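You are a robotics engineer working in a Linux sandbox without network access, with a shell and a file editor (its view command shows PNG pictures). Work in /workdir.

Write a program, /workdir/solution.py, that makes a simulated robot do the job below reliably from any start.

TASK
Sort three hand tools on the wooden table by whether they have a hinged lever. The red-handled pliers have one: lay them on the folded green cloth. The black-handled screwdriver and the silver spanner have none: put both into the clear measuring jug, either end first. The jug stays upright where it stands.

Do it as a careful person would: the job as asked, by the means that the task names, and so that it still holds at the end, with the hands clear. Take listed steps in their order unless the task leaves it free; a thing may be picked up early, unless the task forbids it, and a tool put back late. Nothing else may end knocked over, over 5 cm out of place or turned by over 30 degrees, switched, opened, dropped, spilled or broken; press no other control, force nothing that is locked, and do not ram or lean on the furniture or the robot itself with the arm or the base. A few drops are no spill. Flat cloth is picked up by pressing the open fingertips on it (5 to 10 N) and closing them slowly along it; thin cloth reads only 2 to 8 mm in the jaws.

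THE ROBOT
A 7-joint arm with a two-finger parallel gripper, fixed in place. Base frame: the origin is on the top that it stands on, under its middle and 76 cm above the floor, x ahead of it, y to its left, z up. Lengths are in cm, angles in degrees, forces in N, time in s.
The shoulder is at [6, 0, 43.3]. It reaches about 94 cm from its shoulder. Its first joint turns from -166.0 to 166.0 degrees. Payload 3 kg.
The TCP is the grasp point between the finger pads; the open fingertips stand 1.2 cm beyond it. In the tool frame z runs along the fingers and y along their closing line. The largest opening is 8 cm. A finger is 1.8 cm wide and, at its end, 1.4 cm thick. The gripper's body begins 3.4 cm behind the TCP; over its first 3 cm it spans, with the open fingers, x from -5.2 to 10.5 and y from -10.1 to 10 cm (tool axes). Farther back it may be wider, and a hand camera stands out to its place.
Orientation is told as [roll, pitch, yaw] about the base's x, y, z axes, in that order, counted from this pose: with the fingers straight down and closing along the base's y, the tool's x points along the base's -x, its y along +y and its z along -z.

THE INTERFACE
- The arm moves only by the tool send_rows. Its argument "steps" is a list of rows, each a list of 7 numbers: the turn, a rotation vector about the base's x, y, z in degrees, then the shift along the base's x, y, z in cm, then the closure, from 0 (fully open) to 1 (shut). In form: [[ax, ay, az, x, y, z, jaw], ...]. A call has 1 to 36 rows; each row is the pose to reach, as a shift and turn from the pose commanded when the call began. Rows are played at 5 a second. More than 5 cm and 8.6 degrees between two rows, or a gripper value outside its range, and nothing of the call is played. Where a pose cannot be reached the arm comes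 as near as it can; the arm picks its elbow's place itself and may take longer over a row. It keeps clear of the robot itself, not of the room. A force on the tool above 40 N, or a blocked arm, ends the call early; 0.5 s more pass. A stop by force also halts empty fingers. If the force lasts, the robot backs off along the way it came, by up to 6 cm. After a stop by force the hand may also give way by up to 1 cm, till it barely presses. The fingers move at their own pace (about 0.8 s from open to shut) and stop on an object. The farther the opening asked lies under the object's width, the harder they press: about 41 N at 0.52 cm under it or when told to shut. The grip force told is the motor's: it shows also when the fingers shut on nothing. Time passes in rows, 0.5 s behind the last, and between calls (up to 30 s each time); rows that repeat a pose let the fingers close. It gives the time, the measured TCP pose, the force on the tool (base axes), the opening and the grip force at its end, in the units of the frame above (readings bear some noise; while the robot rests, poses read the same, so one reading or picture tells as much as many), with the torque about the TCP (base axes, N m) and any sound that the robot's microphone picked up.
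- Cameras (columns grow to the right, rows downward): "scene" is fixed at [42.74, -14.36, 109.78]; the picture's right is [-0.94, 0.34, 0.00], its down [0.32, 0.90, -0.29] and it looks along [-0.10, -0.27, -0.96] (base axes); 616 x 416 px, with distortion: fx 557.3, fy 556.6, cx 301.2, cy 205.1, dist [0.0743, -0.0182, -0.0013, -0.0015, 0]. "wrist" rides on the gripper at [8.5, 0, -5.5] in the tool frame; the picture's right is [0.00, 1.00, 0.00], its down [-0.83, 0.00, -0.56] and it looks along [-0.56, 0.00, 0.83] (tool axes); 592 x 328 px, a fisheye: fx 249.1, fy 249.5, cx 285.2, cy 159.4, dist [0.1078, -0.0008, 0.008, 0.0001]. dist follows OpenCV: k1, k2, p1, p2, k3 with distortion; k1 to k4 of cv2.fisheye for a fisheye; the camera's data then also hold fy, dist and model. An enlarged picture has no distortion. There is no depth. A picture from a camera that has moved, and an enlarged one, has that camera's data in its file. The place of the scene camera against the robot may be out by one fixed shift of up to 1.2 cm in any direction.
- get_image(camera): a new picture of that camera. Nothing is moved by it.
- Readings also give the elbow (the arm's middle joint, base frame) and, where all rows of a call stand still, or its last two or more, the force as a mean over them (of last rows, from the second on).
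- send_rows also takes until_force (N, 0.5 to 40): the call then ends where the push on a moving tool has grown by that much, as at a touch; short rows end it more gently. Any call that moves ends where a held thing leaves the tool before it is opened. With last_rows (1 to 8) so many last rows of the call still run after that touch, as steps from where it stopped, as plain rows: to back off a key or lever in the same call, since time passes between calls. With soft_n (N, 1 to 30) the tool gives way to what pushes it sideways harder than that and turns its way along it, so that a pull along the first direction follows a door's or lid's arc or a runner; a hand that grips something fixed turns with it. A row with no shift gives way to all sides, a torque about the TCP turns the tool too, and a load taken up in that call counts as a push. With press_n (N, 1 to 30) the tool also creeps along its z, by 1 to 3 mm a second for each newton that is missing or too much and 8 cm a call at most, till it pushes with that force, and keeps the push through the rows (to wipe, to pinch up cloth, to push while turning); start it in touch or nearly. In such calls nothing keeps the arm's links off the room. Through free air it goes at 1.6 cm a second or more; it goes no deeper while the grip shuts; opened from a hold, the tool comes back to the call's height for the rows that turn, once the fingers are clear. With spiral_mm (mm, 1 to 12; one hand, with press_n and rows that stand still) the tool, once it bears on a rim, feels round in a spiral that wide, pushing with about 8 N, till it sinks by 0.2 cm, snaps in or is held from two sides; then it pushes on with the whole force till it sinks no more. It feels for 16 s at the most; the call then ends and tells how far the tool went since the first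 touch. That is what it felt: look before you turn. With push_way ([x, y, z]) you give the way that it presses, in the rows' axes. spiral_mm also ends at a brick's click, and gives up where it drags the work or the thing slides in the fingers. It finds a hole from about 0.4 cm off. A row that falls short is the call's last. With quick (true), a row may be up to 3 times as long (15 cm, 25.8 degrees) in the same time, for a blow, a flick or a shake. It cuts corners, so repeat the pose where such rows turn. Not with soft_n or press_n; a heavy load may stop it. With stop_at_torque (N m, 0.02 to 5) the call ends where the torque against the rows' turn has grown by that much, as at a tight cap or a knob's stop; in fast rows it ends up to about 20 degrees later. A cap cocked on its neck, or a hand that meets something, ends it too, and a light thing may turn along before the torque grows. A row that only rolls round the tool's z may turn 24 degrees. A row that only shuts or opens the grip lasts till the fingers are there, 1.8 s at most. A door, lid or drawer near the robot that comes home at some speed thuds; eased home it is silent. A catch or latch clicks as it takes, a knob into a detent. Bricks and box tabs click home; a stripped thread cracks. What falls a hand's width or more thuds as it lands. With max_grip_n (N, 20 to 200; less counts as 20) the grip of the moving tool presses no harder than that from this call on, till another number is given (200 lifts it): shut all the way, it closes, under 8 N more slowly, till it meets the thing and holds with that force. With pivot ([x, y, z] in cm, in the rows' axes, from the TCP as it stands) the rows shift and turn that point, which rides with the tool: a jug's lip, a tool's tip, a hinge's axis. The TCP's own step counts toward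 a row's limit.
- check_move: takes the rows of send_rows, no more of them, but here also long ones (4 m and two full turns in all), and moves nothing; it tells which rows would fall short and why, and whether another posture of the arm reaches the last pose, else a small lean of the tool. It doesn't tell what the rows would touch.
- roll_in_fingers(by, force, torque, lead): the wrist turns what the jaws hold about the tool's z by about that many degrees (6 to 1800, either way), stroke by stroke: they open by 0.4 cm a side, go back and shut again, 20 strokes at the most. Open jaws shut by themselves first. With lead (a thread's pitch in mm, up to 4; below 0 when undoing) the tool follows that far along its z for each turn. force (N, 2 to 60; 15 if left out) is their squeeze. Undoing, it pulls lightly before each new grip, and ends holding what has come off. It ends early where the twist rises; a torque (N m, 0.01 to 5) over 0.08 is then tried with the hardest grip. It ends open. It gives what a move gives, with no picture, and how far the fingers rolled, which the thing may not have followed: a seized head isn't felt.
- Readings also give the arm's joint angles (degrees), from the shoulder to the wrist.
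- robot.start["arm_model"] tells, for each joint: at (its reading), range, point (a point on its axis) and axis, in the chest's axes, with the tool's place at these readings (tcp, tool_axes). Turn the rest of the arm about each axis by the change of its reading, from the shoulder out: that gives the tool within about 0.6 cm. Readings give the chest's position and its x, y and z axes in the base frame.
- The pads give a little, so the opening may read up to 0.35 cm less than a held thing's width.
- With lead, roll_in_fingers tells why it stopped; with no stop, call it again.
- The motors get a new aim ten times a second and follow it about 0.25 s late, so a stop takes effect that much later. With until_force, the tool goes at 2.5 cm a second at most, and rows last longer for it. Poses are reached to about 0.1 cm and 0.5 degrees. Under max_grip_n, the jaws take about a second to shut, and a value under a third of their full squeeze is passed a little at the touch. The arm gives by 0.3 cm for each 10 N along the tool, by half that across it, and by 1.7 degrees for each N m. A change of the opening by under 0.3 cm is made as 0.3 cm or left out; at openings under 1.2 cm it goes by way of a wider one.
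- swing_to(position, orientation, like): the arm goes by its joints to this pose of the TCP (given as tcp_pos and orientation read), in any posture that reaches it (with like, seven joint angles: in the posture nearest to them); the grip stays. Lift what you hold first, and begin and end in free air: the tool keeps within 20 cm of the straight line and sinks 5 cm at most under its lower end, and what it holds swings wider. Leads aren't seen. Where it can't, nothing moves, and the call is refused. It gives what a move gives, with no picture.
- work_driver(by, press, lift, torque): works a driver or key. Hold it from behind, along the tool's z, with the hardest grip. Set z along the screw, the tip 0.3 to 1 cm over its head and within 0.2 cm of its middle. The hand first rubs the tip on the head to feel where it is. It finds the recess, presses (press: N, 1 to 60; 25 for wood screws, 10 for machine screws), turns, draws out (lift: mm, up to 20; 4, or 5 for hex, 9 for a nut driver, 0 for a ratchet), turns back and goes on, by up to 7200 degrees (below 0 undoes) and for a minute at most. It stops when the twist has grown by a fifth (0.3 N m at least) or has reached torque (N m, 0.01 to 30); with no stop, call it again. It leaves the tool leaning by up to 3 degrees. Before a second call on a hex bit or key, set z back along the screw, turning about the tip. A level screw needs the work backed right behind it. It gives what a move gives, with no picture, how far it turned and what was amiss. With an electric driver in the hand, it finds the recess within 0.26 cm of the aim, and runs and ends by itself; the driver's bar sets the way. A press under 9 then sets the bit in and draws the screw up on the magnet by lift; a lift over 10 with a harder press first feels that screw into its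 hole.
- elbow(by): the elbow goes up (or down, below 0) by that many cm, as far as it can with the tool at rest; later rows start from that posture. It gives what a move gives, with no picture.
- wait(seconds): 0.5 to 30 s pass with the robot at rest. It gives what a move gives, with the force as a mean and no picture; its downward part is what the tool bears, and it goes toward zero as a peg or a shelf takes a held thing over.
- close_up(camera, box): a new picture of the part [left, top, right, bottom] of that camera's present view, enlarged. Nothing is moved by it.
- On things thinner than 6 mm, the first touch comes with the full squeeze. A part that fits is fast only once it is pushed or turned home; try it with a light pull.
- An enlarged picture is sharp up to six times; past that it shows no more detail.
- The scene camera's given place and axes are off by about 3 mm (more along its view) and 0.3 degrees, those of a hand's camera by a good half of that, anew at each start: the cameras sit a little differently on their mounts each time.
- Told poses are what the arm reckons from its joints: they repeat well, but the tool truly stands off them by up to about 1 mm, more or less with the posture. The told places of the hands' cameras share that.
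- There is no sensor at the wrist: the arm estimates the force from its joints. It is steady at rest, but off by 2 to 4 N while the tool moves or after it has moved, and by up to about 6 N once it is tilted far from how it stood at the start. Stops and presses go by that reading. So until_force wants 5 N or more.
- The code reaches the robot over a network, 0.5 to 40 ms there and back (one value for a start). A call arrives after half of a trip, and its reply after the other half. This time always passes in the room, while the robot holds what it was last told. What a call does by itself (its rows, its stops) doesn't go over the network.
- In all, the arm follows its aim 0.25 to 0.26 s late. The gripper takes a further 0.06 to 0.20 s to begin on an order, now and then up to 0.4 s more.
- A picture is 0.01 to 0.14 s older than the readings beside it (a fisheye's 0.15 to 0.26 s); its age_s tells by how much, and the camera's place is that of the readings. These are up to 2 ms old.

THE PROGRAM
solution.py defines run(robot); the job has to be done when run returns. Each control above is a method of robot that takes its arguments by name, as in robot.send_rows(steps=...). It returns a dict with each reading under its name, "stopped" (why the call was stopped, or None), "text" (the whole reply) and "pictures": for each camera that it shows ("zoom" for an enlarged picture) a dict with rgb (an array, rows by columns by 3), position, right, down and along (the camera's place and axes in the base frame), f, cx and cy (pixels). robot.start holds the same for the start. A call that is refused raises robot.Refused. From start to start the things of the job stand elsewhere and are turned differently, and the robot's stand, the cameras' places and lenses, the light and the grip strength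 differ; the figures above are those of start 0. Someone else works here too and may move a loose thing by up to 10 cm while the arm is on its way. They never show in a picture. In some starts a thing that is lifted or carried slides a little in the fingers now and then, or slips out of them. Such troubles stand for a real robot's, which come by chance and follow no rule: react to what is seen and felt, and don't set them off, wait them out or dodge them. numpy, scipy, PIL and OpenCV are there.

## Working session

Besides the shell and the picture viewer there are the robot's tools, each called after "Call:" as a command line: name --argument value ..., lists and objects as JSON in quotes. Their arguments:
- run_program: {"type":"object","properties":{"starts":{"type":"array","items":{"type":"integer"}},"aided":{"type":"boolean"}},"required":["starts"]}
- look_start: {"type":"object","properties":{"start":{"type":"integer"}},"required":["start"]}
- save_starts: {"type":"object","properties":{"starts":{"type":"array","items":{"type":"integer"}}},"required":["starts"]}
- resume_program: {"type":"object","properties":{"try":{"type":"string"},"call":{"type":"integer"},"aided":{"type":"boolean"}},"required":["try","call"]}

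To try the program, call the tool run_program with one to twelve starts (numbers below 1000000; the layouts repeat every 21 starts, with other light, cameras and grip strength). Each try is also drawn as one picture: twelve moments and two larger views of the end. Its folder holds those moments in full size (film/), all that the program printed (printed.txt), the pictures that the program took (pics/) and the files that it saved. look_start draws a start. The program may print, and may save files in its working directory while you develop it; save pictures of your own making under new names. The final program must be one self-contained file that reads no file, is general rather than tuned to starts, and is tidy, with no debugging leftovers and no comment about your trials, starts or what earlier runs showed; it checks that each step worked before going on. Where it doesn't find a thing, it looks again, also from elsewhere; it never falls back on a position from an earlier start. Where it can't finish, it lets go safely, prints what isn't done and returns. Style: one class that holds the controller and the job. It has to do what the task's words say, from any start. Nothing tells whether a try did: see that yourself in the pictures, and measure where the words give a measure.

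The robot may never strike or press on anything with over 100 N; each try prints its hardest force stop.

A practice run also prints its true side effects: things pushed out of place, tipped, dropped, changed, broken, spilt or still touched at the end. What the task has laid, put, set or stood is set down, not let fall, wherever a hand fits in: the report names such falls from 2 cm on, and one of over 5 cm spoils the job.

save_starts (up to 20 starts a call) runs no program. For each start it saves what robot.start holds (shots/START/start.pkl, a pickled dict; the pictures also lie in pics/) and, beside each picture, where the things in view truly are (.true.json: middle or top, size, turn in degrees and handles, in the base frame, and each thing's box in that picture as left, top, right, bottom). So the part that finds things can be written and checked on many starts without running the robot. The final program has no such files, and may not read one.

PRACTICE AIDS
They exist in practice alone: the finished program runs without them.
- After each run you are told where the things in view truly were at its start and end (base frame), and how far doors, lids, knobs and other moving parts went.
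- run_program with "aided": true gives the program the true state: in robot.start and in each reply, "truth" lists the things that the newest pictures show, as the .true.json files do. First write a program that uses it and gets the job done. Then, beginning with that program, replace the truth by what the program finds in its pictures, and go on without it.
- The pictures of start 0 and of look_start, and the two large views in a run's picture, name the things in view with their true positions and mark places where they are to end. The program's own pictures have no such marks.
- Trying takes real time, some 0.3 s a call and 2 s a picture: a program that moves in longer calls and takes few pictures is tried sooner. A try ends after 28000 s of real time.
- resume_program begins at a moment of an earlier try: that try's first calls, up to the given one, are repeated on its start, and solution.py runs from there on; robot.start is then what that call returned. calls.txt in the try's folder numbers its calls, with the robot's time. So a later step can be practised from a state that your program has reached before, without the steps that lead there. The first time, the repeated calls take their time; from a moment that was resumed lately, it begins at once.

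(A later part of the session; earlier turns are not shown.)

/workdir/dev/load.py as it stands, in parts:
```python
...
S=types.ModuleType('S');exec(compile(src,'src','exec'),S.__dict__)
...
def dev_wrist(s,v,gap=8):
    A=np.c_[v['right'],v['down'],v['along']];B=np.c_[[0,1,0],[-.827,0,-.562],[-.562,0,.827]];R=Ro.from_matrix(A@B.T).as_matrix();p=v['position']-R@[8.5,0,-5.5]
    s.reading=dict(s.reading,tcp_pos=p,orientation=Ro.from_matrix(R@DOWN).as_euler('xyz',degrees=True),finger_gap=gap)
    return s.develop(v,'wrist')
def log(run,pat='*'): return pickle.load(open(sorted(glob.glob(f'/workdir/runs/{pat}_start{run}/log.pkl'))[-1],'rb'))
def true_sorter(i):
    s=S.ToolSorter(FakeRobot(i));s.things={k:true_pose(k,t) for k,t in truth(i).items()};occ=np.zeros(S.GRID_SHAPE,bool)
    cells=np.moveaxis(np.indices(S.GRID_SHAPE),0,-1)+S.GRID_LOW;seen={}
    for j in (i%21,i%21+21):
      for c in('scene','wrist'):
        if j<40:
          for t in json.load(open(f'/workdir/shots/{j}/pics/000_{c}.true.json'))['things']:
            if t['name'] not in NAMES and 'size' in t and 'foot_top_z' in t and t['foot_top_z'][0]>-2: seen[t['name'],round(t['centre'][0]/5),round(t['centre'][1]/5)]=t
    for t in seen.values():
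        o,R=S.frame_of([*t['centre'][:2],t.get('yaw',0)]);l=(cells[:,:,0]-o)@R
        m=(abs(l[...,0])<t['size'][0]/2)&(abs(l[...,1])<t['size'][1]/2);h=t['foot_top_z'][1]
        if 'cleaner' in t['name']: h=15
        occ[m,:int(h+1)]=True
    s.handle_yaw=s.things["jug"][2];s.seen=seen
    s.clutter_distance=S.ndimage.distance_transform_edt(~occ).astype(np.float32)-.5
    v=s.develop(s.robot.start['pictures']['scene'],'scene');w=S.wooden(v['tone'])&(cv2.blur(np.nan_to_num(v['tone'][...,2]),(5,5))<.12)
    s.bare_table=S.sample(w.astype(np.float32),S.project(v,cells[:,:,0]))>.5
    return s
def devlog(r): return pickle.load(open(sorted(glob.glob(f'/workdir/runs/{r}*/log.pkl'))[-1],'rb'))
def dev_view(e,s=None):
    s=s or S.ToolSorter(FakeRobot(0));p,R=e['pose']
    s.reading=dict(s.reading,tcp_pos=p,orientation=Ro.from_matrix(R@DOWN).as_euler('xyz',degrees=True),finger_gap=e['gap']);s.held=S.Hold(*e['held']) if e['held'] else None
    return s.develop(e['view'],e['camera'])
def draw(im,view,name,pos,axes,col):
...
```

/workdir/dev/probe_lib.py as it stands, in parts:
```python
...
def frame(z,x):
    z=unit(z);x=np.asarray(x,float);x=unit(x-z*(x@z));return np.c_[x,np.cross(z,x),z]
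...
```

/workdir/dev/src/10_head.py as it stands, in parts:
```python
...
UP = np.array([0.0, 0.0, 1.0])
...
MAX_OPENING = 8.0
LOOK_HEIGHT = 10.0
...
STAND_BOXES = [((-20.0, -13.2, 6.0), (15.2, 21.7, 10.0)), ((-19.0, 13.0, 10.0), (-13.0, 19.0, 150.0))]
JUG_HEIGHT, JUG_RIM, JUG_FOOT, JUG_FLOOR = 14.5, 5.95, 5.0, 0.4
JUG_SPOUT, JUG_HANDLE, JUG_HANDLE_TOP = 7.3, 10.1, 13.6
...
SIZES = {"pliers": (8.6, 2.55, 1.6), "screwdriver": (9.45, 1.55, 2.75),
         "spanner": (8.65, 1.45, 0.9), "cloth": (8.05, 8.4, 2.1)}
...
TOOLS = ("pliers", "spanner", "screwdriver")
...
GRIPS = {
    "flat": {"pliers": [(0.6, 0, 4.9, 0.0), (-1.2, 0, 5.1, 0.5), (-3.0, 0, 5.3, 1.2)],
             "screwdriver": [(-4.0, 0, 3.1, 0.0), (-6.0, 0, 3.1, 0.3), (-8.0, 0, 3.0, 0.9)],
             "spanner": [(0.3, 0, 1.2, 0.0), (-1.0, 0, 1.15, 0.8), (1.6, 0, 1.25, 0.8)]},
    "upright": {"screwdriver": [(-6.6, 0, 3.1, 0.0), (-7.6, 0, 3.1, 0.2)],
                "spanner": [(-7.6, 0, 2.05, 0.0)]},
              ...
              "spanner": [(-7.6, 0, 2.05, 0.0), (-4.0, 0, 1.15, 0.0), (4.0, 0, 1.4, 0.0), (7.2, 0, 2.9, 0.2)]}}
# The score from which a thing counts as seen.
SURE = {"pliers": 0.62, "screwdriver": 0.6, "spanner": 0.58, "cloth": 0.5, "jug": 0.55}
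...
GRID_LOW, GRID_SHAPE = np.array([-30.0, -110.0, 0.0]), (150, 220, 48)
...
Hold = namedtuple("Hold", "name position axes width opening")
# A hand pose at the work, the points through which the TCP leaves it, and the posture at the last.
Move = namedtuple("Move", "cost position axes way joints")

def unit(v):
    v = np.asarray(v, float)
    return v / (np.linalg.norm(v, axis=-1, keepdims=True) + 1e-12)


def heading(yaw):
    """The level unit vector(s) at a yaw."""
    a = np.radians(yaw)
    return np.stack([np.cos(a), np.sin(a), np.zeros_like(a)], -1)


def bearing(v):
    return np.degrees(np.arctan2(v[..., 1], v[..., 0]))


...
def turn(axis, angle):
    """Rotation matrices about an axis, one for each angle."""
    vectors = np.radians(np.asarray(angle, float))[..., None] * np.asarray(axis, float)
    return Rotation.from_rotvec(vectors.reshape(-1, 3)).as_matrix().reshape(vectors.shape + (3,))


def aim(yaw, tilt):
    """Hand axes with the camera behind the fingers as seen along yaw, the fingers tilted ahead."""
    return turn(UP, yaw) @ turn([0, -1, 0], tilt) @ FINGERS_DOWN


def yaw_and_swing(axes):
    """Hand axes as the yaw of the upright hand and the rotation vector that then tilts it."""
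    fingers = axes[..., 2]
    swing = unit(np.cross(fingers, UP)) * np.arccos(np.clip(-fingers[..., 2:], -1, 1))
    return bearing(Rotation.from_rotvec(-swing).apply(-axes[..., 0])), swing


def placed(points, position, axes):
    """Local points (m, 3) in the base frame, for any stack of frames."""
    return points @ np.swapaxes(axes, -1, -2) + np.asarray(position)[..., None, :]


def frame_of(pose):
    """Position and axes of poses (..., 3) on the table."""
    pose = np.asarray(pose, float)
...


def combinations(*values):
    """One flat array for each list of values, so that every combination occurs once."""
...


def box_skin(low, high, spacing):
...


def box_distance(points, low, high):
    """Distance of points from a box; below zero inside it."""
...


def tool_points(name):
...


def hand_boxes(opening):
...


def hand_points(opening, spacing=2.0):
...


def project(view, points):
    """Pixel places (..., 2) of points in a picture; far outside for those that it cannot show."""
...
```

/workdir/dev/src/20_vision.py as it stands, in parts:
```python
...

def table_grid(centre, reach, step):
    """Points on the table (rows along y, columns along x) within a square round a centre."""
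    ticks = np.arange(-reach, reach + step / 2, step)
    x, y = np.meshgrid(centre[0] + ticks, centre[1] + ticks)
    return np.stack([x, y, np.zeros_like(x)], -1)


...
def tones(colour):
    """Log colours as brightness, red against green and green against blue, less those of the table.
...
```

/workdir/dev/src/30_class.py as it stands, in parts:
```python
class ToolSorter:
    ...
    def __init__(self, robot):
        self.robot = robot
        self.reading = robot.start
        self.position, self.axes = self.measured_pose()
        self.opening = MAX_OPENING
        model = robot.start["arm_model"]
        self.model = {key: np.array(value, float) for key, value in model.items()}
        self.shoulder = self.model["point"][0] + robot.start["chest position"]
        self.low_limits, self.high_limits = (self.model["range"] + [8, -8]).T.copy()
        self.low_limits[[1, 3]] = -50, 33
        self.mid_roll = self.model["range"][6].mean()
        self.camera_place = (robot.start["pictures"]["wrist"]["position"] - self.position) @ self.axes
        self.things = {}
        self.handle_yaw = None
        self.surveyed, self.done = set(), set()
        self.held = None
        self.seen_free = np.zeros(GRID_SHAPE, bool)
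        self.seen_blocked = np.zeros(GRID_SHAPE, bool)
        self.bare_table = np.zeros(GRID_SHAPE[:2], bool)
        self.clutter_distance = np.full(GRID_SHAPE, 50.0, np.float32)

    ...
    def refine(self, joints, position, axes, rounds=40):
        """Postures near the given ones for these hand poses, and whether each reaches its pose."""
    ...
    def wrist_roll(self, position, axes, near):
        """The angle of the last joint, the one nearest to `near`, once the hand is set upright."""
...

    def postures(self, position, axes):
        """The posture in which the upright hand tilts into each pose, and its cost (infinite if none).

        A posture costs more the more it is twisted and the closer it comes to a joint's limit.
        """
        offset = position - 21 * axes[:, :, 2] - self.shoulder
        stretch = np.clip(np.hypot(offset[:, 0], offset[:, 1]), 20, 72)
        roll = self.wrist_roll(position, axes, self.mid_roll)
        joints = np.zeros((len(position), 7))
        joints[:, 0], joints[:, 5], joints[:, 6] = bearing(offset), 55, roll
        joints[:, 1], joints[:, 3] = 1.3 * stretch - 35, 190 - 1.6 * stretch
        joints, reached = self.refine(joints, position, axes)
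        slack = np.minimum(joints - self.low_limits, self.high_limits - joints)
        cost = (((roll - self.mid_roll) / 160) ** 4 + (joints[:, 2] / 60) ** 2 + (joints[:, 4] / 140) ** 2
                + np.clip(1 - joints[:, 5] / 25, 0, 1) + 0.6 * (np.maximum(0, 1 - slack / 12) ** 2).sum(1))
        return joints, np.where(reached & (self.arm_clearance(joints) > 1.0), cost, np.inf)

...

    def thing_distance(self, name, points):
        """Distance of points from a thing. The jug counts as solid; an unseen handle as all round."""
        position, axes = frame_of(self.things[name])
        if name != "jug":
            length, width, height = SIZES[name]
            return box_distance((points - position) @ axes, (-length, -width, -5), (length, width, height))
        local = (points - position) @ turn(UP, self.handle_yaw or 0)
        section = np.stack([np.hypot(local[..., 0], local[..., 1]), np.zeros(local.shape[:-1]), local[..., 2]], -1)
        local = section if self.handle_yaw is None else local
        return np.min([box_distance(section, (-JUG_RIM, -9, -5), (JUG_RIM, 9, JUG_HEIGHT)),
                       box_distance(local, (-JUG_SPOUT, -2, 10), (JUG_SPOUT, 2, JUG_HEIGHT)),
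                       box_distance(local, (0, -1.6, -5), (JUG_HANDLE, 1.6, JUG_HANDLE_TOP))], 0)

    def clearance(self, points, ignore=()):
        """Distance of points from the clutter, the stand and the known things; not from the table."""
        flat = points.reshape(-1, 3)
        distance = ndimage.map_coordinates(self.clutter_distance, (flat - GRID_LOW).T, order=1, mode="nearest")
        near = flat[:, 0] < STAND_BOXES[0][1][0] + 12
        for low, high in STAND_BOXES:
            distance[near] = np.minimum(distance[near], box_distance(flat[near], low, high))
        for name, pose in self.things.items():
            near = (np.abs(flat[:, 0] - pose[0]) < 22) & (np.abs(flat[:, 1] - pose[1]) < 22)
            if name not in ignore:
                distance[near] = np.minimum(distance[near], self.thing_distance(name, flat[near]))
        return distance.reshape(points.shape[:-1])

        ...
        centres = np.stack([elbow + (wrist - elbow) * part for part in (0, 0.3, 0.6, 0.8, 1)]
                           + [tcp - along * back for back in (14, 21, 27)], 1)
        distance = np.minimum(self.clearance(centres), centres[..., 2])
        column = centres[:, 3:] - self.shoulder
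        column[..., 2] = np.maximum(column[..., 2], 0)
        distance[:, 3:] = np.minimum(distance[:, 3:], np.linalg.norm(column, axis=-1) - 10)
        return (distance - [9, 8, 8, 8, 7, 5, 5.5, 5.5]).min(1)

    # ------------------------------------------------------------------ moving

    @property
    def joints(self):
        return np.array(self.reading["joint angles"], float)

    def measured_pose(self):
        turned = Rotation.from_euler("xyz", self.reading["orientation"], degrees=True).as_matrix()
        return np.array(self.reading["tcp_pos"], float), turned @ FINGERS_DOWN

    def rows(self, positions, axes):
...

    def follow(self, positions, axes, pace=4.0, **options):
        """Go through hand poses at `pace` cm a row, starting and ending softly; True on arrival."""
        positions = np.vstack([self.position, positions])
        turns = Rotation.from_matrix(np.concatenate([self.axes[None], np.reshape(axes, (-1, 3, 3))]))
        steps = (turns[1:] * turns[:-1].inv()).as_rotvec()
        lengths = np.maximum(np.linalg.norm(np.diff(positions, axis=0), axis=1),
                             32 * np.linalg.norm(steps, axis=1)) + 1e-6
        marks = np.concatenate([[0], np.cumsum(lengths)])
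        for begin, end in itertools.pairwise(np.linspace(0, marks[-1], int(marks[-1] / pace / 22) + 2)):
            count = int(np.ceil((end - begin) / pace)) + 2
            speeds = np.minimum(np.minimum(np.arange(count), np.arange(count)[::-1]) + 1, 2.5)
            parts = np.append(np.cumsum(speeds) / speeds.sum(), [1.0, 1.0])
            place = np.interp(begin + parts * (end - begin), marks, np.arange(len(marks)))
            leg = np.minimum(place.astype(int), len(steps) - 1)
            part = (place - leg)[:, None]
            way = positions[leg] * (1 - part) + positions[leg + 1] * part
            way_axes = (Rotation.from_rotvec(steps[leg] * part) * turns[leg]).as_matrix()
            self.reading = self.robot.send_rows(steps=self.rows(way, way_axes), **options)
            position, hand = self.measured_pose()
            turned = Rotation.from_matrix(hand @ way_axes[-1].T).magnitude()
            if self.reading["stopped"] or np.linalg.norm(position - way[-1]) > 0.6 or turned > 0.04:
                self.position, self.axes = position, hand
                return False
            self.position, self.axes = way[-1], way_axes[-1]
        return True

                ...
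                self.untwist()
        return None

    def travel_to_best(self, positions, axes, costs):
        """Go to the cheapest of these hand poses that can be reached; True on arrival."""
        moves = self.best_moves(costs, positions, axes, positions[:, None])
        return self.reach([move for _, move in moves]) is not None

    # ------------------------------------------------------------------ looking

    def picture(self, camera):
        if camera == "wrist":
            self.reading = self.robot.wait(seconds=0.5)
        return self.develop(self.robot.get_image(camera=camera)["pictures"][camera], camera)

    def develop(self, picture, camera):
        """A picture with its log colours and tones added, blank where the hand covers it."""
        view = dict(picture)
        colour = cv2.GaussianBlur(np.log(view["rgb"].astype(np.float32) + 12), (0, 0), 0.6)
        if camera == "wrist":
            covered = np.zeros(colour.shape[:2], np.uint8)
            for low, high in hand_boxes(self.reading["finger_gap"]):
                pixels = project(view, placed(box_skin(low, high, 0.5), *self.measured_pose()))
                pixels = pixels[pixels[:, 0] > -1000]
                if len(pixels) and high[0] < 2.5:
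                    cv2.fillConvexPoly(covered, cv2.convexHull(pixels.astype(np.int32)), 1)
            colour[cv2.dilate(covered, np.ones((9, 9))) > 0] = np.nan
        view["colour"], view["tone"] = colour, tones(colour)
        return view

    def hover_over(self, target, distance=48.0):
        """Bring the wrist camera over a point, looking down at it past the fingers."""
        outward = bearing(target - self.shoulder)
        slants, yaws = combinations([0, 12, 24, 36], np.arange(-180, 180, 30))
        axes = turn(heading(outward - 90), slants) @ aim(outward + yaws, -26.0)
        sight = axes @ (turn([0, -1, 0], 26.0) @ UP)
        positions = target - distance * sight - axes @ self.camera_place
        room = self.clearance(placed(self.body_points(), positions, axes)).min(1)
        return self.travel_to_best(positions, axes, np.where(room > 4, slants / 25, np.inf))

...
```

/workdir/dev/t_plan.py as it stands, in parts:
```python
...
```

```bash
cd /workdir; python3 - <<'E'
p='dev/src/30_class.py';s=open(p).read()

# ---- state
s=s.replace('''        self.handle_yaw = None
        self.surveyed, self.done = set(), set()
''','''        self.handle_yaw = None
        self.jug_contents = {}
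        self.surveyed, self.done = set(), set()
        self.missed_holds = []
''')

# ---- thing_distance
a=s.index('    def thing_distance(');b=s.index('    def clearance(')
s=s[:a]+'''    def cloth_margin(self, points):
        """How far inside the cloth's edge points lie, as seen from above."""
        if "cloth" not in self.things:
            return np.full(points.shape[:-1], -np.inf)
        position, axes = frame_of(self.things["cloth"])
        return (SIZES["cloth"][:2] - np.abs((points - position) @ axes)[..., :2]).min(-1)

    def resting_frame(self, name, poses):
        """Position and axes of a thing at these poses; a tool lies higher on the cloth."""
        position, axes = frame_of(poses)
        if name in TOOLS:
            position = position + SIZES["cloth"][2] * UP * (self.cloth_margin(position) > 0)[..., None]
        return position, axes

    def thing_distance(self, name, points):
        """Distance of points from a thing. The jug counts as solid; an unseen handle as all round."""
        position, axes = self.resting_frame(name, self.things[name])
        if name != "jug":
            length, width, height = SIZES[name]
            return box_distance((points - position) @ axes, (-length, -width, -5), (length, width, height))
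        local = (points - position) @ turn(UP, self.handle_yaw or 0)
        section = np.stack([np.hypot(local[..., 0], local[..., 1]), np.zeros(local.shape[:-1]), local[..., 2]], -1)
        local = section if self.handle_yaw is None else local
        return np.min([box_distance(section, (-JUG_RIM, -9, -5), (JUG_RIM, 9, JUG_HEIGHT)),
                       box_distance(local, (-JUG_SPOUT, -2, 10), (JUG_SPOUT, 2, JUG_HEIGHT)),
                       box_distance(local, (0, -1.6, -5), (JUG_HANDLE, 1.6, JUG_HANDLE_TOP))]
                      + [np.linalg.norm(points - position - spine[-1], axis=-1) - SIZES[tool][1]
                         for tool, spine in self.jug_contents.items()], 0)

'''+s[b:]

s=s.replace('''    # ------------------------------------------------------------------ moving
''','''    def table_room(self, points, ignore=()):
        """How far the table is bare round the place under each point."""
        cells = np.moveaxis(np.indices(GRID_SHAPE[:2] + (1,))[..., 0], 0, -1) + GRID_LOW
        bare = ndimage.binary_closing(self.bare_table, np.ones((9, 9))) & (self.clearance(cells, ignore) > 0)
        return ndimage.map_coordinates(ndimage.distance_transform_edt(bare),
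                                       np.moveaxis((points - GRID_LOW)[..., :2], -1, 0), order=1)

    # ------------------------------------------------------------------ moving

    @staticmethod
    def require(condition, trouble):
        """End the present step, which the job then takes up afresh, unless a condition holds."""
        if not condition:
            raise RuntimeError(trouble)
''')

a=s.index('    def follow(');b=s.index('    # ------------------------------------------------------------------ looking')
s=s[:a]+'''    def follow(self, positions, axes, pace, **options):
        """Go through hand poses at `pace` cm a row, starting and ending softly; True on arrival."""
        positions = np.vstack([self.position, positions])
        axes = np.concatenate([self.axes[None], np.broadcast_to(axes, (len(positions) - 1, 3, 3))])
        turns = Rotation.from_matrix(axes)
        steps = (turns[1:] * turns[:-1].inv()).as_rotvec()
        lengths = np.maximum(np.linalg.norm(np.diff(positions, axis=0), axis=1),
                             32 * np.linalg.norm(steps, axis=1)) + 1e-6
        marks = np.concatenate([[0], np.cumsum(lengths)])
        for begin, end in itertools.pairwise(np.linspace(0, marks[-1], int(marks[-1] / pace / 30) + 2)):
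            count = int(np.ceil((end - begin) / pace)) + 2
            speeds = np.minimum(np.minimum(np.arange(count), np.arange(count)[::-1]) + 1, 2.5)
            parts = np.append(np.cumsum(speeds) / speeds.sum(), [1.0, 1.0])
            place = np.interp(begin + parts * (end - begin), marks, np.arange(len(marks)))
            leg = np.minimum(place.astype(int), len(steps) - 1)
            part = (place - leg)[:, None]
            way = positions[leg] * (1 - part) + positions[leg + 1] * part
            way_axes = (Rotation.from_rotvec(steps[leg] * part) * turns[leg]).as_matrix()
            self.reading = self.robot.send_rows(steps=self.rows(way, way_axes), **options)
            position, hand = self.measured_pose()
            turned = Rotation.from_matrix(hand @ way_axes[-1].T).magnitude()
            arrived = not self.reading["stopped"] and np.linalg.norm(position - way[-1]) < 0.6 and turned < 0.04
            self.position, self.axes = (way[-1], way_axes[-1]) if arrived else (position, hand)
            self.check_grip()
            if not arrived:
                return False
        return True

    def shift(self, by, pace=3.0, **options):
        return self.follow(self.position + by, self.axes, pace, **options)

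    def set_opening(self, opening):
        """Move the fingers and wait for them; gives the gap that is left."""
        self.opening = opening
        self.reading = self.robot.send_rows(steps=self.rows(self.position[None], self.axes[None]) * 7)
        return self.reading["finger_gap"]

    def check_grip(self):
        """Notice when the fingers have closed on nothing; the tool is then to be looked for below."""
        if self.held and self.reading["finger_gap"] < 0.4 * self.held.width:
            raise RuntimeError(f"the {self.release()} slipped out of the fingers")

    def release(self):
        """Note that the held tool lies about where the hand has it now; gives its name."""
        hold, self.held = self.held, None
        centre = self.position + self.axes @ hold.position
        self.things[hold.name] = np.append(centre[:2], bearing(self.axes @ hold.axes[:, 0]))
        self.surveyed.discard(hold.name)
        return hold.name

    def body_points(self, hold=None):
        """Points on the hand and on a tool in it (the held one by default), in the tool frame."""
        hold = hold or self.held
        if hold is None:
            return hand_points(max(self.opening, self.reading["finger_gap"]), 3.0)
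        return np.vstack([hand_points(hold.opening, 3.0), placed(tool_points(hold.name), hold.position, hold.axes)])

    def playable(self, positions, axes):
        """Whether the robot says that it can follow these hand poses from where it is."""
        try:
            answer = self.robot.check_move(steps=self.rows(positions, axes))
        except self.robot.Refused:
            return False
        return not answer["text"].startswith("would fall short")

    def glide(self, position, axes, then=()):
        """Go to a hand pose, rising over what stands in the way; True on arrival.

        Nothing moves unless the arm can make the whole way, and go on through the points `then`.
        """
        parts = np.linspace(0, 1, 29)[:, None]
        way = self.position + (position - self.position) * parts
        rolls = np.interp(parts[:, 0], [0, 1], [self.present_roll(), self.wrist_roll(position, axes, self.mid_roll)])
        swings = yaw_and_swing(self.axes)[1] * (1 - parts) + yaw_and_swing(axes)[1] * parts
        way_axes = Rotation.from_rotvec(swings).as_matrix() @ self.upright(way, rolls)
        points = placed(self.body_points(), way, way_axes)
        lifts = np.arange(0, 36, 2.0)
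        room = np.array([np.minimum(self.clearance(points + UP * lift), points[..., 2] + lift - 1).min(1)
                         for lift in lifts])
        free = room > np.minimum(4.0, np.minimum(room[0, 0] + 20 * parts, room[0, -1] + 20 * (1 - parts))).T - 0.1
        lift = (lifts[free.argmax(0)] * np.maximum(0, 1 - (3 * (parts - parts.T)) ** 2)).max(1)
        way = np.vstack([way + lift[:, None] * UP, position, *then])
        way_axes = np.concatenate([way_axes, [axes] * (1 + len(then))])
        if not (free.any(0).all() and self.playable(way, way_axes)):
            return False
        count = len(parts) + 1
        return self.follow(way[:count], way_axes[:count], 2.8 if self.held else 4.0)

    def turning_place(self, move):
        """Where the upright hand is to turn on its way to a move; with a tool, low over bare table."""
        depth = self.body_points()[:, 2].max()
        reaches, yaws, heights = combinations(np.arange(42, 67, 4), np.arange(-140, 141, 5),
                                              np.arange(0, 25, 6) + (6 if self.held else 24))
        feet = self.shoulder * [1, 1, 0] + reaches[:, None] * heading(yaws) + heights[:, None] * UP
        sweep = feet[:, None] + np.vstack([size * heading(np.arange(0, 360, 30)) for size in (4, 9, 14)])
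        costs = heights + np.where(self.clearance(sweep).min(1) > 4, 0, 1000)
        offset = self.held.position if self.held else np.zeros(3)
        for end in (self.position + self.axes @ offset, move.way[-1] + move.axes @ offset):
            risk = 0.0
            if self.held:
                under = np.concatenate([np.linspace(feet, end, 12, axis=1), sweep[:, 12:24]], 1)
                risk = (np.maximum(0, 1 - self.table_room(under) / 14) ** 2).reshape(-1, 2, 12).mean(2)
                risk, costs = risk[:, 0], costs + 60 * risk[:, 1]
            costs = costs + np.linalg.norm((feet - end)[:, :2], axis=1) * (1 + 6 * risk)
        return feet[costs.argmin()] + depth * UP

    def reach(self, moves):
        """Travel to the outer end of the first move that the arm can make; gives its index or None.

        The hand is set upright, turned, and only then tilted, so that the wrist never has to flip.
        """
        if not moves:
            return None
        place = self.turning_place(moves[0])
        axes = self.upright(place, np.clip(self.present_roll(), self.mid_roll - 145, self.mid_roll + 145))
        if not self.glide(place, axes):
            self.raise_elbow()
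            self.shift(6 * UP)
            self.require(self.glide(place + 6 * UP, axes), "the arm found no way on")
        if abs(self.joints[4]) > 20:
            self.raise_elbow()
        place = self.position
        for index, move in enumerate(moves[:8]):
            roll = self.wrist_roll(move.way[-1], move.axes, self.mid_roll)
            if (self.glide(place, self.upright(place, roll))
                    and self.glide(move.way[-1], move.axes, [*move.way[-2::-1], move.position])):
                return index
            self.require(not self.reading["stopped"], "the arm met something on its way")
        return None

    def raise_elbow(self):
        try:
            self.reading = self.robot.elbow(by=30)
        except self.robot.Refused:
            return
        self.position, self.axes = self.measured_pose()
        self.check_grip()

    def travel_to_best(self, positions, axes, costs):
        """Go to the cheapest of these hand poses that can be reached; True on arrival."""
        moves = self.best_moves(costs, positions, axes, positions[:, None])
        return self.reach([move for _, move in moves]) is not None

'''+s[b:]

s=s.replace('''    def postures(self, position, axes):''','''    def present_roll(self):
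        return self.wrist_roll(self.position, self.axes, self.joints[4] + self.joints[6])

    def upright(self, position, roll):
        """The axes of the upright hand at a position, for an angle of the last joint."""
        return aim(bearing(position - self.shoulder) - roll, 0.0)

    def postures(self, position, axes):''')

a=s.index('    def picture(');b=s.index('    def hover_over(')
s=s[:a]+'''    def picture(self, camera):
        if camera == "wrist":
            self.reading = self.robot.wait(seconds=0.5)
            self.check_grip()
        view = self.robot.get_image(camera=camera)["pictures"][camera]
        return self.develop(view, self.hand_outlines(self.held) if camera == "wrist" else [])

    def hand_outlines(self, hold):
        """Sets of points that outline the parts of the hand, and a tool in it, before the wrist camera."""
        parts = [box_skin(low, high, 0.5) for low, high in hand_boxes(self.reading["finger_gap"]) if high[0] < 2.5]
        if hold:
            parts.append(placed(1.15 * tool_points(hold.name), hold.position, hold.axes))
        return [placed(part, *self.measured_pose()) for part in parts]

    @staticmethod
    def develop(picture, covers):
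        """A picture with its log colours and tones added, blank behind the given sets of points."""
        colour = cv2.GaussianBlur(np.log(picture["rgb"].astype(np.float32) + 12), (0, 0), 0.6)
        colour[silhouette(picture, covers)] = np.nan
        return dict(picture, colour=colour, tone=tones(colour))

'''+s[b:]
open(p,'w').write(s)

p='dev/src/20_vision.py';s=open(p).read()
s=s.replace('''def table_grid(''','''def silhouette(view, bodies):
    """The pixels that convex bodies, each given by points on it, cover or nearly cover."""
    covered = np.zeros(view["rgb"].shape[:2], np.uint8)
    for points in bodies:
        pixels = project(view, points)
        pixels = pixels[pixels[:, 0] > -1000]
        if len(pixels):
            cv2.fillConvexPoly(covered, cv2.convexHull(pixels.astype(np.int32)), 1)
    return cv2.dilate(covered, np.ones((9, 9))) > 0


def table_grid(''')
open(p,'w').write(s)

p='dev/src/10_head.py';s=open(p).read()
s=s.replace('''# A hand pose at the work, the points through which the TCP leaves it, and the posture at the last.
Move = namedtuple("Move", "cost position axes way joints")''','''# A hand pose at the work, and the points through which the TCP leaves it.
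Move = namedtuple("Move", "cost position axes way")''')
open(p,'w').write(s)
E
cat > dev/src/40_plan.py <<'E'

    # ------------------------------------------------------------------ planning

    def crowding(self, points, ignore=()):
        """The cost of having each set of points (n, m, 3) near other things; infinite if too near."""
        room = (self.clearance(points, ignore) - np.clip(0.3 + 0.1 * points[..., 2], 0.3, 1.2)).min(-1)
        return np.where(room > 0, np.maximum(0, 1 - room / 2.5) ** 2, np.inf)

    def best_moves(self, costs, positions, axes, ways, keep=200):
        """Those of the cheaper hand poses that the arm reaches, as (index, move), best first."""
        order = np.argsort(costs)[:keep]
        order = order[np.isfinite(costs[order])]
        if not len(order):
            return []
        joints, posture_costs = self.postures(positions[order], axes[order])
        reached = self.refine(joints, ways[order, -1], axes[order], 15)[1]
        totals = np.where(reached, costs[order] + posture_costs, np.inf)
        return [(order[k], Move(totals[k], positions[order[k]], axes[order[k]], ways[order[k]]))
                for k in np.argsort(totals) if np.isfinite(totals[k])]

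    def hand_on(self, hold, poses):
        """The hand's positions and axes when the tool that it holds lies at these poses."""
        position, axes = self.resting_frame(hold.name, poses)
        axes = axes @ hold.axes.T
        return position - axes @ hold.position, axes

    @staticmethod
    def holds(name, use):
        """The ways to take a tool off the table for a use, with their costs.

        To hold it upright the fingers slant toward its far end, and the camera looks along it.
        """
        for x, y, width, cost in GRIPS[use][name]:
            if use == "upright":
                turns = [(180 * (x < 0), tilt, 0, abs(tilt + 39) / 25) for tilt in (-44, -39, -33)]
            else:
                turns = [(side, tilt, lean, abs(tilt) / 45 + abs(lean) / 10)
                         for side in (0, 180) for tilt in (-35, -18, 0, 18)
                         for lean in ((0, -8, 8, -16, 16) if use == "slide" and name != "spanner" else (0,))]
            for (side, tilt, lean, extra), spare in itertools.product(turns, (2.6, 1.4)):
                axes, opening = turn([1, 0, 0], lean) @ aim(side, tilt), width + spare
                height = 0.1 - (hand_points(opening, 30) @ axes[2]).min()
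                yield (cost + extra + (2.6 - spare) / 2,
                       Hold(name, -np.array([x, y, height]) @ axes, axes.T, width, opening))

    @staticmethod
    def grip_key(hold):
        """What tells one way of holding a tool from another, whatever the opening."""
        return hold.name, round((hold.position @ hold.axes)[0], 1), hold.axes.tobytes()

    def grasps(self, name, use):
        """The holds in which a tool can be taken where it lies, each with its move, best first."""
        pose = self.things[name]
        ignore = [name, "cloth"] if self.cloth_margin(pose) > 0 else [name]
        costs, holds = zip(*self.holds(name, use))
        positions, axes = map(np.array, zip(*[self.hand_on(hold, pose) for hold in holds]))
        costs = np.array(costs) + [
            self.crowding(placed(hand_points(hold.opening), position + LOOK_HEIGHT * UP * [[0], [0.5], [1]], hand),
                          ignore).max() + 2 * self.missed_holds.count(self.grip_key(hold))
            for hold, position, hand in zip(holds, positions, axes)]
        moves = self.best_moves(costs, positions, axes, positions[:, None] + LOOK_HEIGHT * UP, len(holds))
        return [(holds[index], move) for index, move in moves]

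    def cloth_moves(self, hold):
        """Moves that lay the pliers on the cloth; under the robot's stand they slide in level."""
        centre, cloth_axes = frame_of(self.things["cloth"])
        x, y, yaws = combinations(np.arange(-3, 3.1, 1.5), np.arange(-3, 3.1, 1.5), np.arange(0, 360, 15))
        poses = self.things["cloth"] + np.stack([x, y, yaws], -1) @ cloth_axes.T
        overhang = -self.cloth_margin(placed(tool_points("pliers"), *frame_of(poses))).min(1)
        costs = 0.5 * np.maximum(overhang, 0) ** 2 + 0.06 * (x ** 2 + y ** 2)
        cheap = np.argsort(costs)[:300]
        positions, axes = self.hand_on(hold, poses[cheap])
        body = self.body_points(hold)
        outward = unit(centre - np.clip(centre, *np.array(STAND_BOXES[0]) * [1, 1, 0]) + 1e-3 * heading(0))
        moves = []
        for slide in (0, 4, 8, 12):
            ways = positions[:, None] + slide * outward + UP * [[1.2], [LOOK_HEIGHT]]
            crowding = np.max([self.crowding(placed(body, position, axes), ["pliers", "cloth"])
                               for position in (positions, ways[:, 0], ways.mean(1), ways[:, 1])], 0)
            moves += [move for _, move in self.best_moves(costs[cheap] + crowding + slide / 12, positions, axes, ways)]
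            if any(move.cost < 1.5 + slide / 12 for move in moves):
                break
        return sorted(moves, key=lambda move: move.cost)

    def jug_moves(self, hold):
        """Moves that stand the tool in the jug on its far end, clear of what is in it already."""
        length, width, height = SIZES[hold.name]
        along = hold.axes[:, 0] * np.sign(hold.position @ hold.axes[:, 0])
        tip = hold.position + length * along + height / 2 * hold.axes[:, 2]
        centre = self.things["jug"] * [1, 1, 0]
        spots = np.vstack([np.zeros(3)] + [size * heading(np.arange(0, 360, 45)) for size in (1.1, 2.2)])
        yaws, leans, picks = combinations(np.arange(-105, 106, 15), [-6, 0, 6, 12], np.arange(len(spots)))
        axes = aim(yaws + bearing(centre - self.shoulder), np.degrees(np.arctan2(along[0], along[2])) + leans)
        # The tool goes in along its own length, through one point of the jug's mouth.
        down = axes @ along
        mouths, slopes = spots[picks] + JUG_HEIGHT * UP, down / down[:, 2:]
        tips = mouths + slopes * (JUG_FLOOR - JUG_HEIGHT)
        tip_width = width if hold.name == "spanner" else 0.3
        margin = np.minimum(JUG_RIM - 0.3 - width - np.linalg.norm(mouths[:, :2], axis=1),
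                            JUG_FOOT - 0.3 - tip_width - np.linalg.norm(tips[:, :2], axis=1))
        costs = np.where(margin > 1.0, (4 - margin) ** 2 / 8, np.inf)
        for spine in self.jug_contents.values():
            passing = mouths[:, None] + slopes[:, None] * (spine[:, 2:] - JUG_HEIGHT)
            costs += np.maximum(0, 3.0 - np.linalg.norm(passing - spine, axis=-1).min(1)) ** 2 / 2
        positions = centre + tips - axes @ tip
        some = np.isfinite(costs)
        costs[some] += self.crowding(placed(hand_points(hold.opening, 3.0), positions[some], axes[some]), [hold.name])
        ways = positions + mouths - tips - 3.5 * down
        return [move for _, move in self.best_moves(costs, positions, axes, ways[:, None], 400)]

    def table_costs(self, hold, poses, use):
        """The cost of leaving a tool at these poses on the table, to take it again for a use."""
        name = hold.name
        spine = placed(np.outer([-1, -0.5, 0, 0.5, 1], [SIZES[name][0], 0, 0]), *frame_of(poses))
        room = self.table_room(spine, [name]).min(1)
        distance = np.linalg.norm((poses - self.things.get(name, self.position))[:, :2], axis=1)
        costs = (np.maximum(0, 8 - room) / 4 + distance / 50
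                 + ((np.linalg.norm((poses - self.shoulder)[:, :2], axis=1) - 57) / 14) ** 2)
        costs[room < SIZES[name][1] + 1] = np.inf
        costs[np.argsort(costs)[500:]] = np.inf
        some = np.isfinite(costs)
        if some.any():
            costs[some] += self.crowding(placed(self.body_points(hold), *self.hand_on(hold, poses[some])), [name])
            later = min(self.holds(name, use), key=lambda entry: entry[0])[1]
            positions, axes = self.hand_on(later, poses[some])
            trouble = 2 * self.crowding(placed(hand_points(MAX_OPENING, 3.0), positions, axes), [name])
            costs[some] += np.minimum(trouble + self.postures(positions, axes)[1], 8)
        return costs

    def table_moves(self, hold):
        """Moves that lay the tool on the bare table, where it can be taken up in a better way."""
        poses = np.stack(combinations(np.arange(-20.0, 90, 5), np.arange(-80, 81, 5), np.arange(0, 360, 30)), -1)
        costs = self.table_costs(hold, poses, FINAL_USE[hold.name])
        positions, axes = self.hand_on(hold, poses)
        return [move for _, move in self.best_moves(costs, positions, axes, positions[:, None] + 6 * UP)]

    def slide_moves(self, hold):
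        """Moves that slide the tool straight over the table to where there is more room for it."""
        start = self.things[hold.name]
        lengths, yaws = combinations([5, 9, 13, 17], np.arange(0, 360, 15))
        shifts = lengths[:, None] * heading(yaws)
        costs = self.table_costs(hold, start + shifts, "flat")
        body = self.body_points(hold._replace(opening=hold.width))
        room = [self.clearance(placed(body, *self.hand_on(hold, start + part * shifts)), [hold.name]).min(1)
                for part in (0, 0.25, 0.5, 0.75)]
        costs[np.min(room, 0) < np.minimum(room[0], 1.5) - 0.2] = np.inf
        positions, axes = self.hand_on(hold, start + shifts)
        return [move for _, move in self.best_moves(costs, positions, axes, positions[:, None] + 6 * UP)]

    def final_moves(self, hold):
        return self.cloth_moves(hold) if hold.name == "pliers" else self.jug_moves(hold)

    def plan(self, name, use, endings):
        """Grasps for a use from which there are `endings` (moves for a hold), the best pair first."""
        rated, ends = [], {}
        for hold, move in self.grasps(name, use):
            key = self.grip_key(hold)
            if key not in ends and len(ends) < 10 and not (len(rated) > 2 and move.cost > rated[0][0] - 1):
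                ends[key] = min((end.cost for end in endings(hold)), default=np.inf)
            if np.isfinite(ends.get(key, np.inf)):
                rated = sorted(rated + [(move.cost + ends[key], hold, move)], key=lambda entry: entry[0])
        return [entry[1:] for entry in rated]
E
python3 - <<'E'
p='/workdir/dev/src/10_head.py';s=open(p).read()
s=s.replace('''# The score from which''','''FINAL_USE = {"pliers": "flat", "spanner": "upright", "screwdriver": "upright"}
# The score from which''')
open(p,'w').write(s)
p='/workdir/dev/load.py';s=open(p).read()
s=s.replace("return s.develop(v,'wrist')","return s.develop(v,s.hand_outlines(None))").replace("s.develop(s.robot.start['pictures']['scene'],'scene')","s.develop(s.robot.start['pictures']['scene'],[])").replace("def dev_view(e,s=None):","def dev_view(e,s=None,held=True):").replace("return s.develop(e['view'],e['camera'])","return s.develop(e['view'],s.hand_outlines(s.held if held else None) if e['camera']=='wrist' else [])")
open(p,'w').write(s)
E
cd dev; time python3 t_plan.py
```

```text
 0 | pli direct g[1. 0. 2.] t-18 l0 c0.4 > c1.8 2s | spa REGRASP g[0. 0. 1.] t0 l0 c0.0 > c0.8 [-0.  3.  0.]1s | scr REGRASP g[-4.  0.  2.] t-18 l0 c0.8 > c0.2 [13. -1.  0.]1s 
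 1 | pli direct g[1. 0. 2.] t-35 l0 c1.2 > c0.4 1s | spa REGRASP g[ 0. -0.  2.] t-18 l0 c0.5 > c0.9 [1. 9. 0.]1s | scr direct g[-8. -0.  2.] t-39 l0 c0.3 > c0.9 1s 
 2 | pli direct g[ 1. -0.  2.] t-18 l0 c0.7 > c1.1 1s | spa REGRASP g[0. 0. 2.] t-18 l0 c0.4 > c1.0 [ 4. 19.  0.]1s | scr direct g[-8. -0.  2.] t-39 l0 c2.0 > c0.9 1s 
 3 | pli direct g[ 1. -0.  2.] t-18 l0 c1.2 > c0.0 1s | spa REGRASP g[ 0. -0.  2.] t-35 l0 c1.5 > c0.8 [-5.  0.  0.]1s | scr direct g[-8. -0.  2.] t-39 l0 c0.9 > c0.9 1s 
 4 | pli direct g[1. 0. 2.] t-35 l0 c1.1 > c0.1 1s | spa REGRASP g[0. 0. 1.] t0 l0 c0.0 > c0.5 [2. 9. 0.]1s | scr direct g[-8. -0.  2.] t-39 l0 c2.1 > c1.1 1s 
 5 | pli direct g[-1.  0.  2.] t-35 l0 c2.7 > c0.0 1s | spa REGRASP g[0. 0. 1.] t0 l0 c0.0 > c0.8 [-14.  10.  -0.]1s | scr direct g[-8. -0.  2.] t-39 l0 c0.3 > c1.1 1s 
 6 | pli direct g[ 1. -0.  2.] t-35 l0 c0.8 > c1.6 2s | spa REGRASP g[0. 0. 2.] t18 l0 c0.4 > c0.6 [-10.  -6.   0.]1s | scr REGRASP g[-4.  0.  1.] t0 l0 c0.0 > c0.3 [-9. -0.  0.]1s 
 7 | pli SLIDE g[6. 0. 1.] t0 l0 c0.0 > c0.8 [4. 2. 0.]2s | spa REGRASP g[0. 0. 1.] t0 l0 c0.4 > c0.6 [3. 1. 0.]1s | scr REGRASP g[-4.  0.  1.] t0 l0 c0.0 > c0.4 [  0. -11.   0.]1s 
 8 | pli direct g[1. 0. 2.] t-35 l0 c0.8 > c0.4 1s | spa REGRASP g[ 0. -0.  2.] t-18 l0 c0.4 > c0.2 [-9.  4.  0.]1s | scr REGRASP g[-4.  0.  1.] t0 l0 c0.0 > c0.4 [-6. -7.  0.]1s 
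 9 | pli direct g[ 1. -0.  2.] t-18 l0 c0.4 > c1.4 2s | spa REGRASP g[0. 0. 1.] t0 l0 c0.0 > c0.9 [-11.  13.   0.]1s | scr direct g[-8. -0.  2.] t-39 l0 c1.1 > c1.6 1s 
10 | pli direct g[ 1. -0.  2.] t-35 l0 c0.9 > c1.0 1s | spa REGRASP g[0. 0. 1.] t0 l0 c0.0 > c0.5 [ -2. -11.   0.]1s | scr direct g[-8. -0.  2.] t-39 l0 c0.3 > c1.4 1s 
11 | pli direct g[ 1. -0.  2.] t-18 l0 c0.8 > c1.3 2s | spa REGRASP g[0. 0. 1.] t0 l0 c0.0 > c0.6 [-7.  7.  0.]1s | scr SLIDE g[8. 0. 1.] t0 l0 c0.7 > c1.7 [ -9. -15.   0.]2s 
12 | pli direct g[ 1. -0.  2.] t-35 l0 c1.6 > c0.1 2s | spa REGRASP g[ 0. -0.  2.] t-18 l0 c0.6 > c0.2 [-3. -4.  0.]1s | scr direct g[-8.  0.  2.] t-33 l0 c2.3 > c1.0 0s 
13 | pli direct g[ 1. -0.  2.] t-35 l0 c0.9 > c0.1 1s | spa REGRASP g[0. 0. 1.] t0 l0 c0.3 > c1.3 [-18.  -2.   0.]1s | scr direct g[-8.  0.  2.] t-33 l0 c3.0 > c0.9 1s 
14 | pli direct g[ 1. -0.  2.] t-18 l0 c1.4 > c1.3 2s | spa NONE 0s | scr REGRASP g[-4.  0.  1.] t0 l0 c0.0 > c0.7 [-4. -3.  0.]1s 
15 | pli direct g[1. 0. 2.] t-35 l0 c0.8 > c1.5 2s | spa REGRASP g[0. 0. 1.] t0 l0 c0.0 > c0.8 [-18.  -5.   0.]1s | scr SLIDE g[ 8. -0.  2.] t18 l0 c1.1 > c4.2 [  4. -16.   0.]3s 
16 | pli direct g[-1.  0.  2.] t18 l0 c1.4 > c1.3 4s | spa SLIDE g[ 7. -0.  2.] t18 l0 c0.6 > c3.9 [-9.  9.  0.]1s | scr direct g[-8. -0.  2.] t-39 l0 c0.4 > c1.0 1s 
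17 | pli direct g[1. 0. 2.] t-35 l0 c1.1 > c0.5 1s | spa REGRASP g[ 0. -0.  2.] t-18 l0 c0.4 > c0.3 [-12.   0.   0.]1s | scr REGRASP g[-4.  0.  1.] t0 l0 c0.0 > c0.2 [-4.  5. -0.]1s 
18 | pli direct g[ 1. -0.  2.] t-18 l0 c0.7 > c0.4 1s | spa REGRASP g[ 0. -0.  2.] t-18 l0 c0.6 > c1.0 [-27.   4.   0.]1s | scr direct g[-8. -0.  2.] t-39 l0 c1.4 > c1.0 1s 
19 | pli direct g[ 1. -0.  2.] t-35 l0 c0.8 > c0.0 1s | spa REGRASP g[-1.  0.  2.] t-35 l0 c2.6 > c1.0 [ -9. -14.   0.]1s | scr direct g[-8. -0.  2.] t-39 l0 c0.3 > c1.0 1s 
20 | pli SLIDE g[-7. -2.  2.] t0 l-16 c2.3 > c2.2 [-16.   4.   0.]2s | spa REGRASP g[0. 0. 1.] t0 l0 c0.4 > c0.6 [ 5. -8.  0.]1s | scr direct g[-8.  0.  2.] t-44 l0 c2.3 > c0.9 1s 
real	1m20.570s
user	1m27.491s
sys	0m2.067s
```

```bash
cd /workdir; python3 - <<'E'
p='dev/src/30_class.py';s=open(p).read()
s=s.replace('''        return np.min([box_distance(section, (-JUG_RIM, -9, -5), (JUG_RIM, 9, JUG_HEIGHT)),
''','''        return np.min([box_distance(section, (-JUG_RIM, -9, -5), (JUG_RIM, 9, JUG_HEIGHT - 3)),
                       box_distance(section, (JUG_RIM - 0.3, -9, 0), (JUG_RIM, 9, JUG_HEIGHT)),
''').replace("The jug counts as solid; an unseen handle as all round.","An unseen handle of the jug counts as all round it.")
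open(p,'w').write(s)
E
cd dev; time python3 t_plan.py
```

```text
 0 | pli direct g[1. 0. 2.] t-18 l0 c0.4 > c1.8 1s | spa REGRASP g[0. 0. 1.] t0 l0 c0.0 > c0.8 [-0.  3.  0.]1s | scr REGRASP g[-4.  0.  2.] t-18 l0 c0.8 > c0.2 [13. -1.  0.]1s 
 1 | pli direct g[1. 0. 2.] t-35 l0 c1.2 > c0.4 1s | spa REGRASP g[ 0. -0.  2.] t-18 l0 c0.5 > c0.9 [1. 9. 0.]1s | scr direct g[-8. -0.  2.] t-39 l0 c0.3 > c0.9 1s 
 2 | pli direct g[ 1. -0.  2.] t-18 l0 c0.7 > c1.1 1s | spa REGRASP g[0. 0. 2.] t-18 l0 c0.4 > c1.0 [ 4. 19.  0.]1s | scr direct g[-8. -0.  2.] t-39 l0 c2.0 > c0.9 1s 
 3 | pli direct g[ 1. -0.  2.] t-18 l0 c1.2 > c0.0 1s | spa REGRASP g[ 0. -0.  2.] t-35 l0 c1.5 > c0.8 [-5.  0.  0.]1s | scr direct g[-8. -0.  2.] t-39 l0 c0.9 > c0.9 1s 
 4 | pli direct g[1. 0. 2.] t-35 l0 c1.1 > c0.1 1s | spa REGRASP g[0. 0. 1.] t0 l0 c0.0 > c0.5 [2. 9. 0.]1s | scr direct g[-8. -0.  2.] t-39 l0 c2.1 > c1.1 1s 
 5 | pli direct g[-1.  0.  2.] t-35 l0 c2.7 > c0.0 1s | spa REGRASP g[0. 0. 1.] t0 l0 c0.0 > c0.8 [-14.  10.  -0.]1s | scr direct g[-8. -0.  2.] t-39 l0 c0.3 > c1.1 1s 
 6 | pli direct g[ 1. -0.  2.] t-35 l0 c0.8 > c1.6 2s | spa REGRASP g[0. 0. 2.] t18 l0 c0.4 > c0.6 [-10.  -6.   0.]1s | scr REGRASP g[-4.  0.  1.] t0 l0 c0.0 > c0.3 [-9. -0.  0.]1s 
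 7 | pli SLIDE g[6. 0. 1.] t0 l0 c0.0 > c0.8 [4. 2. 0.]2s | spa REGRASP g[0. 0. 1.] t0 l0 c0.4 > c0.6 [3. 1. 0.]1s | scr REGRASP g[-4.  0.  1.] t0 l0 c0.0 > c0.4 [  0. -11.   0.]1s 
 8 | pli direct g[1. 0. 2.] t-35 l0 c0.8 > c0.4 1s | spa REGRASP g[ 0. -0.  2.] t-18 l0 c0.4 > c0.2 [-9.  4.  0.]1s | scr REGRASP g[-4.  0.  1.] t0 l0 c0.0 > c0.4 [-6. -7.  0.]1s 
 9 | pli direct g[ 1. -0.  2.] t-18 l0 c0.4 > c1.4 2s | spa REGRASP g[0. 0. 1.] t0 l0 c0.0 > c0.9 [-11.  13.   0.]1s | scr direct g[-8. -0.  2.] t-39 l0 c1.1 > c1.6 1s 
10 | pli direct g[ 1. -0.  2.] t-35 l0 c0.9 > c1.0 1s | spa REGRASP g[0. 0. 1.] t0 l0 c0.0 > c0.5 [ -2. -11.   0.]1s | scr direct g[-8. -0.  2.] t-39 l0 c0.3 > c1.4 1s 
11 | pli direct g[ 1. -0.  2.] t-18 l0 c0.8 > c1.3 2s | spa REGRASP g[0. 0. 1.] t0 l0 c0.0 > c0.6 [-7.  7.  0.]1s | scr SLIDE g[8. 0. 1.] t0 l0 c0.7 > c1.7 [ -9. -15.   0.]2s 
12 | pli direct g[ 1. -0.  2.] t-35 l0 c1.6 > c0.1 1s | spa REGRASP g[ 0. -0.  2.] t-18 l0 c0.6 > c0.2 [-3. -4.  0.]1s | scr direct g[-8.  0.  2.] t-33 l0 c2.3 > c1.0 0s 
13 | pli direct g[ 1. -0.  2.] t-35 l0 c0.9 > c0.1 1s | spa REGRASP g[0. 0. 1.] t0 l0 c0.3 > c1.3 [-18.  -2.   0.]1s | scr direct g[-8.  0.  2.] t-33 l0 c3.0 > c0.9 1s 
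14 | pli direct g[ 1. -0.  2.] t-18 l0 c1.4 > c1.3 1s | spa NONE 0s | scr REGRASP g[-4.  0.  1.] t0 l0 c0.0 > c0.7 [-4. -3.  0.]1s 
15 | pli direct g[1. 0. 2.] t-35 l0 c0.8 > c1.5 2s | spa REGRASP g[0. 0. 1.] t0 l0 c0.0 > c0.8 [-18.  -5.   0.]1s | scr SLIDE g[ 8. -0.  2.] t18 l0 c1.1 > c4.2 [  4. -16.   0.]3s 
16 | pli direct g[-1.  0.  2.] t18 l0 c1.4 > c1.3 4s | spa SLIDE g[ 7. -0.  2.] t18 l0 c0.6 > c3.9 [-9.  9.  0.]1s | scr direct g[-8. -0.  2.] t-39 l0 c0.4 > c1.0 1s 
17 | pli direct g[1. 0. 2.] t-35 l0 c1.1 > c0.5 1s | spa REGRASP g[ 0. -0.  2.] t-18 l0 c0.4 > c0.3 [-12.   0.   0.]1s | scr REGRASP g[-4.  0.  1.] t0 l0 c0.0 > c0.2 [-4.  5. -0.]1s 
18 | pli direct g[ 1. -0.  2.] t-18 l0 c0.7 > c0.4 1s | spa REGRASP g[ 0. -0.  2.] t-18 l0 c0.6 > c1.0 [-27.   4.   0.]1s | scr direct g[-8. -0.  2.] t-39 l0 c1.4 > c1.0 1s 
19 | pli direct g[ 1. -0.  2.] t-35 l0 c0.8 > c0.0 1s | spa REGRASP g[-1.  0.  2.] t-35 l0 c2.6 > c1.0 [ -9. -14.   0.]1s | scr direct g[-8. -0.  2.] t-39 l0 c0.3 > c0.9 1s 
20 | pli SLIDE g[-7. -2.  2.] t0 l-16 c2.3 > c2.2 [-16.   4.   0.]2s | spa REGRASP g[0. 0. 1.] t0 l0 c0.4 > c0.6 [ 5. -8.  0.]1s | scr direct g[-8.  0.  2.] t-44 l0 c2.3 > c0.9 1s 
real	1m10.194s
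user	1m17.608s
sys	0m1.799s
```

```bash
cd /workdir/dev; cat > t_dbg.py <<'E'
from load import *
np.set_printoptions(precision=1,suppress=True,linewidth=200)
s=true_sorter(13)
for c,h in list(s.holds('spanner','upright'))[::2]:
    length,width,height=S.SIZES['spanner'];along=h.axes[:,0]*np.sign(h.position@h.axes[:,0]);tip=h.position+length*along+height/2*h.axes[:,2]
    for lean in(-6,0,6,12):
        A=S.aim(np.array([s.handle_yaw]),np.degrees(np.arctan2(along[0],along[2]))+lean)[0];d=A@along
        t=s.things['jug']*[1,1,0]+14.5*S.UP+d/d[2]*(.4-14.5);p=t-A@tip
        P=S.placed(S.hand_points(h.opening,3),p,A);c=s.clearance(P,['spanner']);print(lean,p[2].round(1),c.min().round(2),S.hand_points(h.opening,3)[c.argmin()],P[c.argmin()]-s.things['jug']*[1,1,0])
    print(len(s.jug_moves(h)))
print(len(s.grasps('spanner','upright')))
E
python3 t_dbg.py
```

```text
-6 16.7 0.76 [0.9 2.3 1.2] [ 2.2 -1.2 15.2]
0 16.6 0.74 [0.9 2.3 1.2] [ 2.2 -1.2 15.2]
6 16.4 0.59 [0.9 2.3 1.2] [ 2.2 -1.1 15. ]
12 16.1 0.36 [0.9 2.3 1.2] [ 2.2 -1.1 14.7]
0
-6 16.7 0.77 [0.9 2.3 1.2] [ 2.1 -1.3 15.2]
0 16.6 0.77 [0.9 2.3 1.2] [ 2.1 -1.2 15.2]
6 16.4 0.62 [0.9 2.3 1.2] [ 2.2 -1.2 15. ]
12 16.1 0.39 [0.9 2.3 1.2] [ 2.2 -1.2 14.7]
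0
-6 16.7 0.8 [0.9 2.3 1.2] [ 1.9 -1.4 15.2]
0 16.6 0.81 [0.9 2.3 1.2] [ 2.  -1.3 15.2]
6 16.4 0.68 [0.9 2.3 1.2] [ 2.1 -1.3 15.1]
12 16.1 0.43 [0.9 2.3 1.2] [ 2.1 -1.3 14.8]
0
4
```

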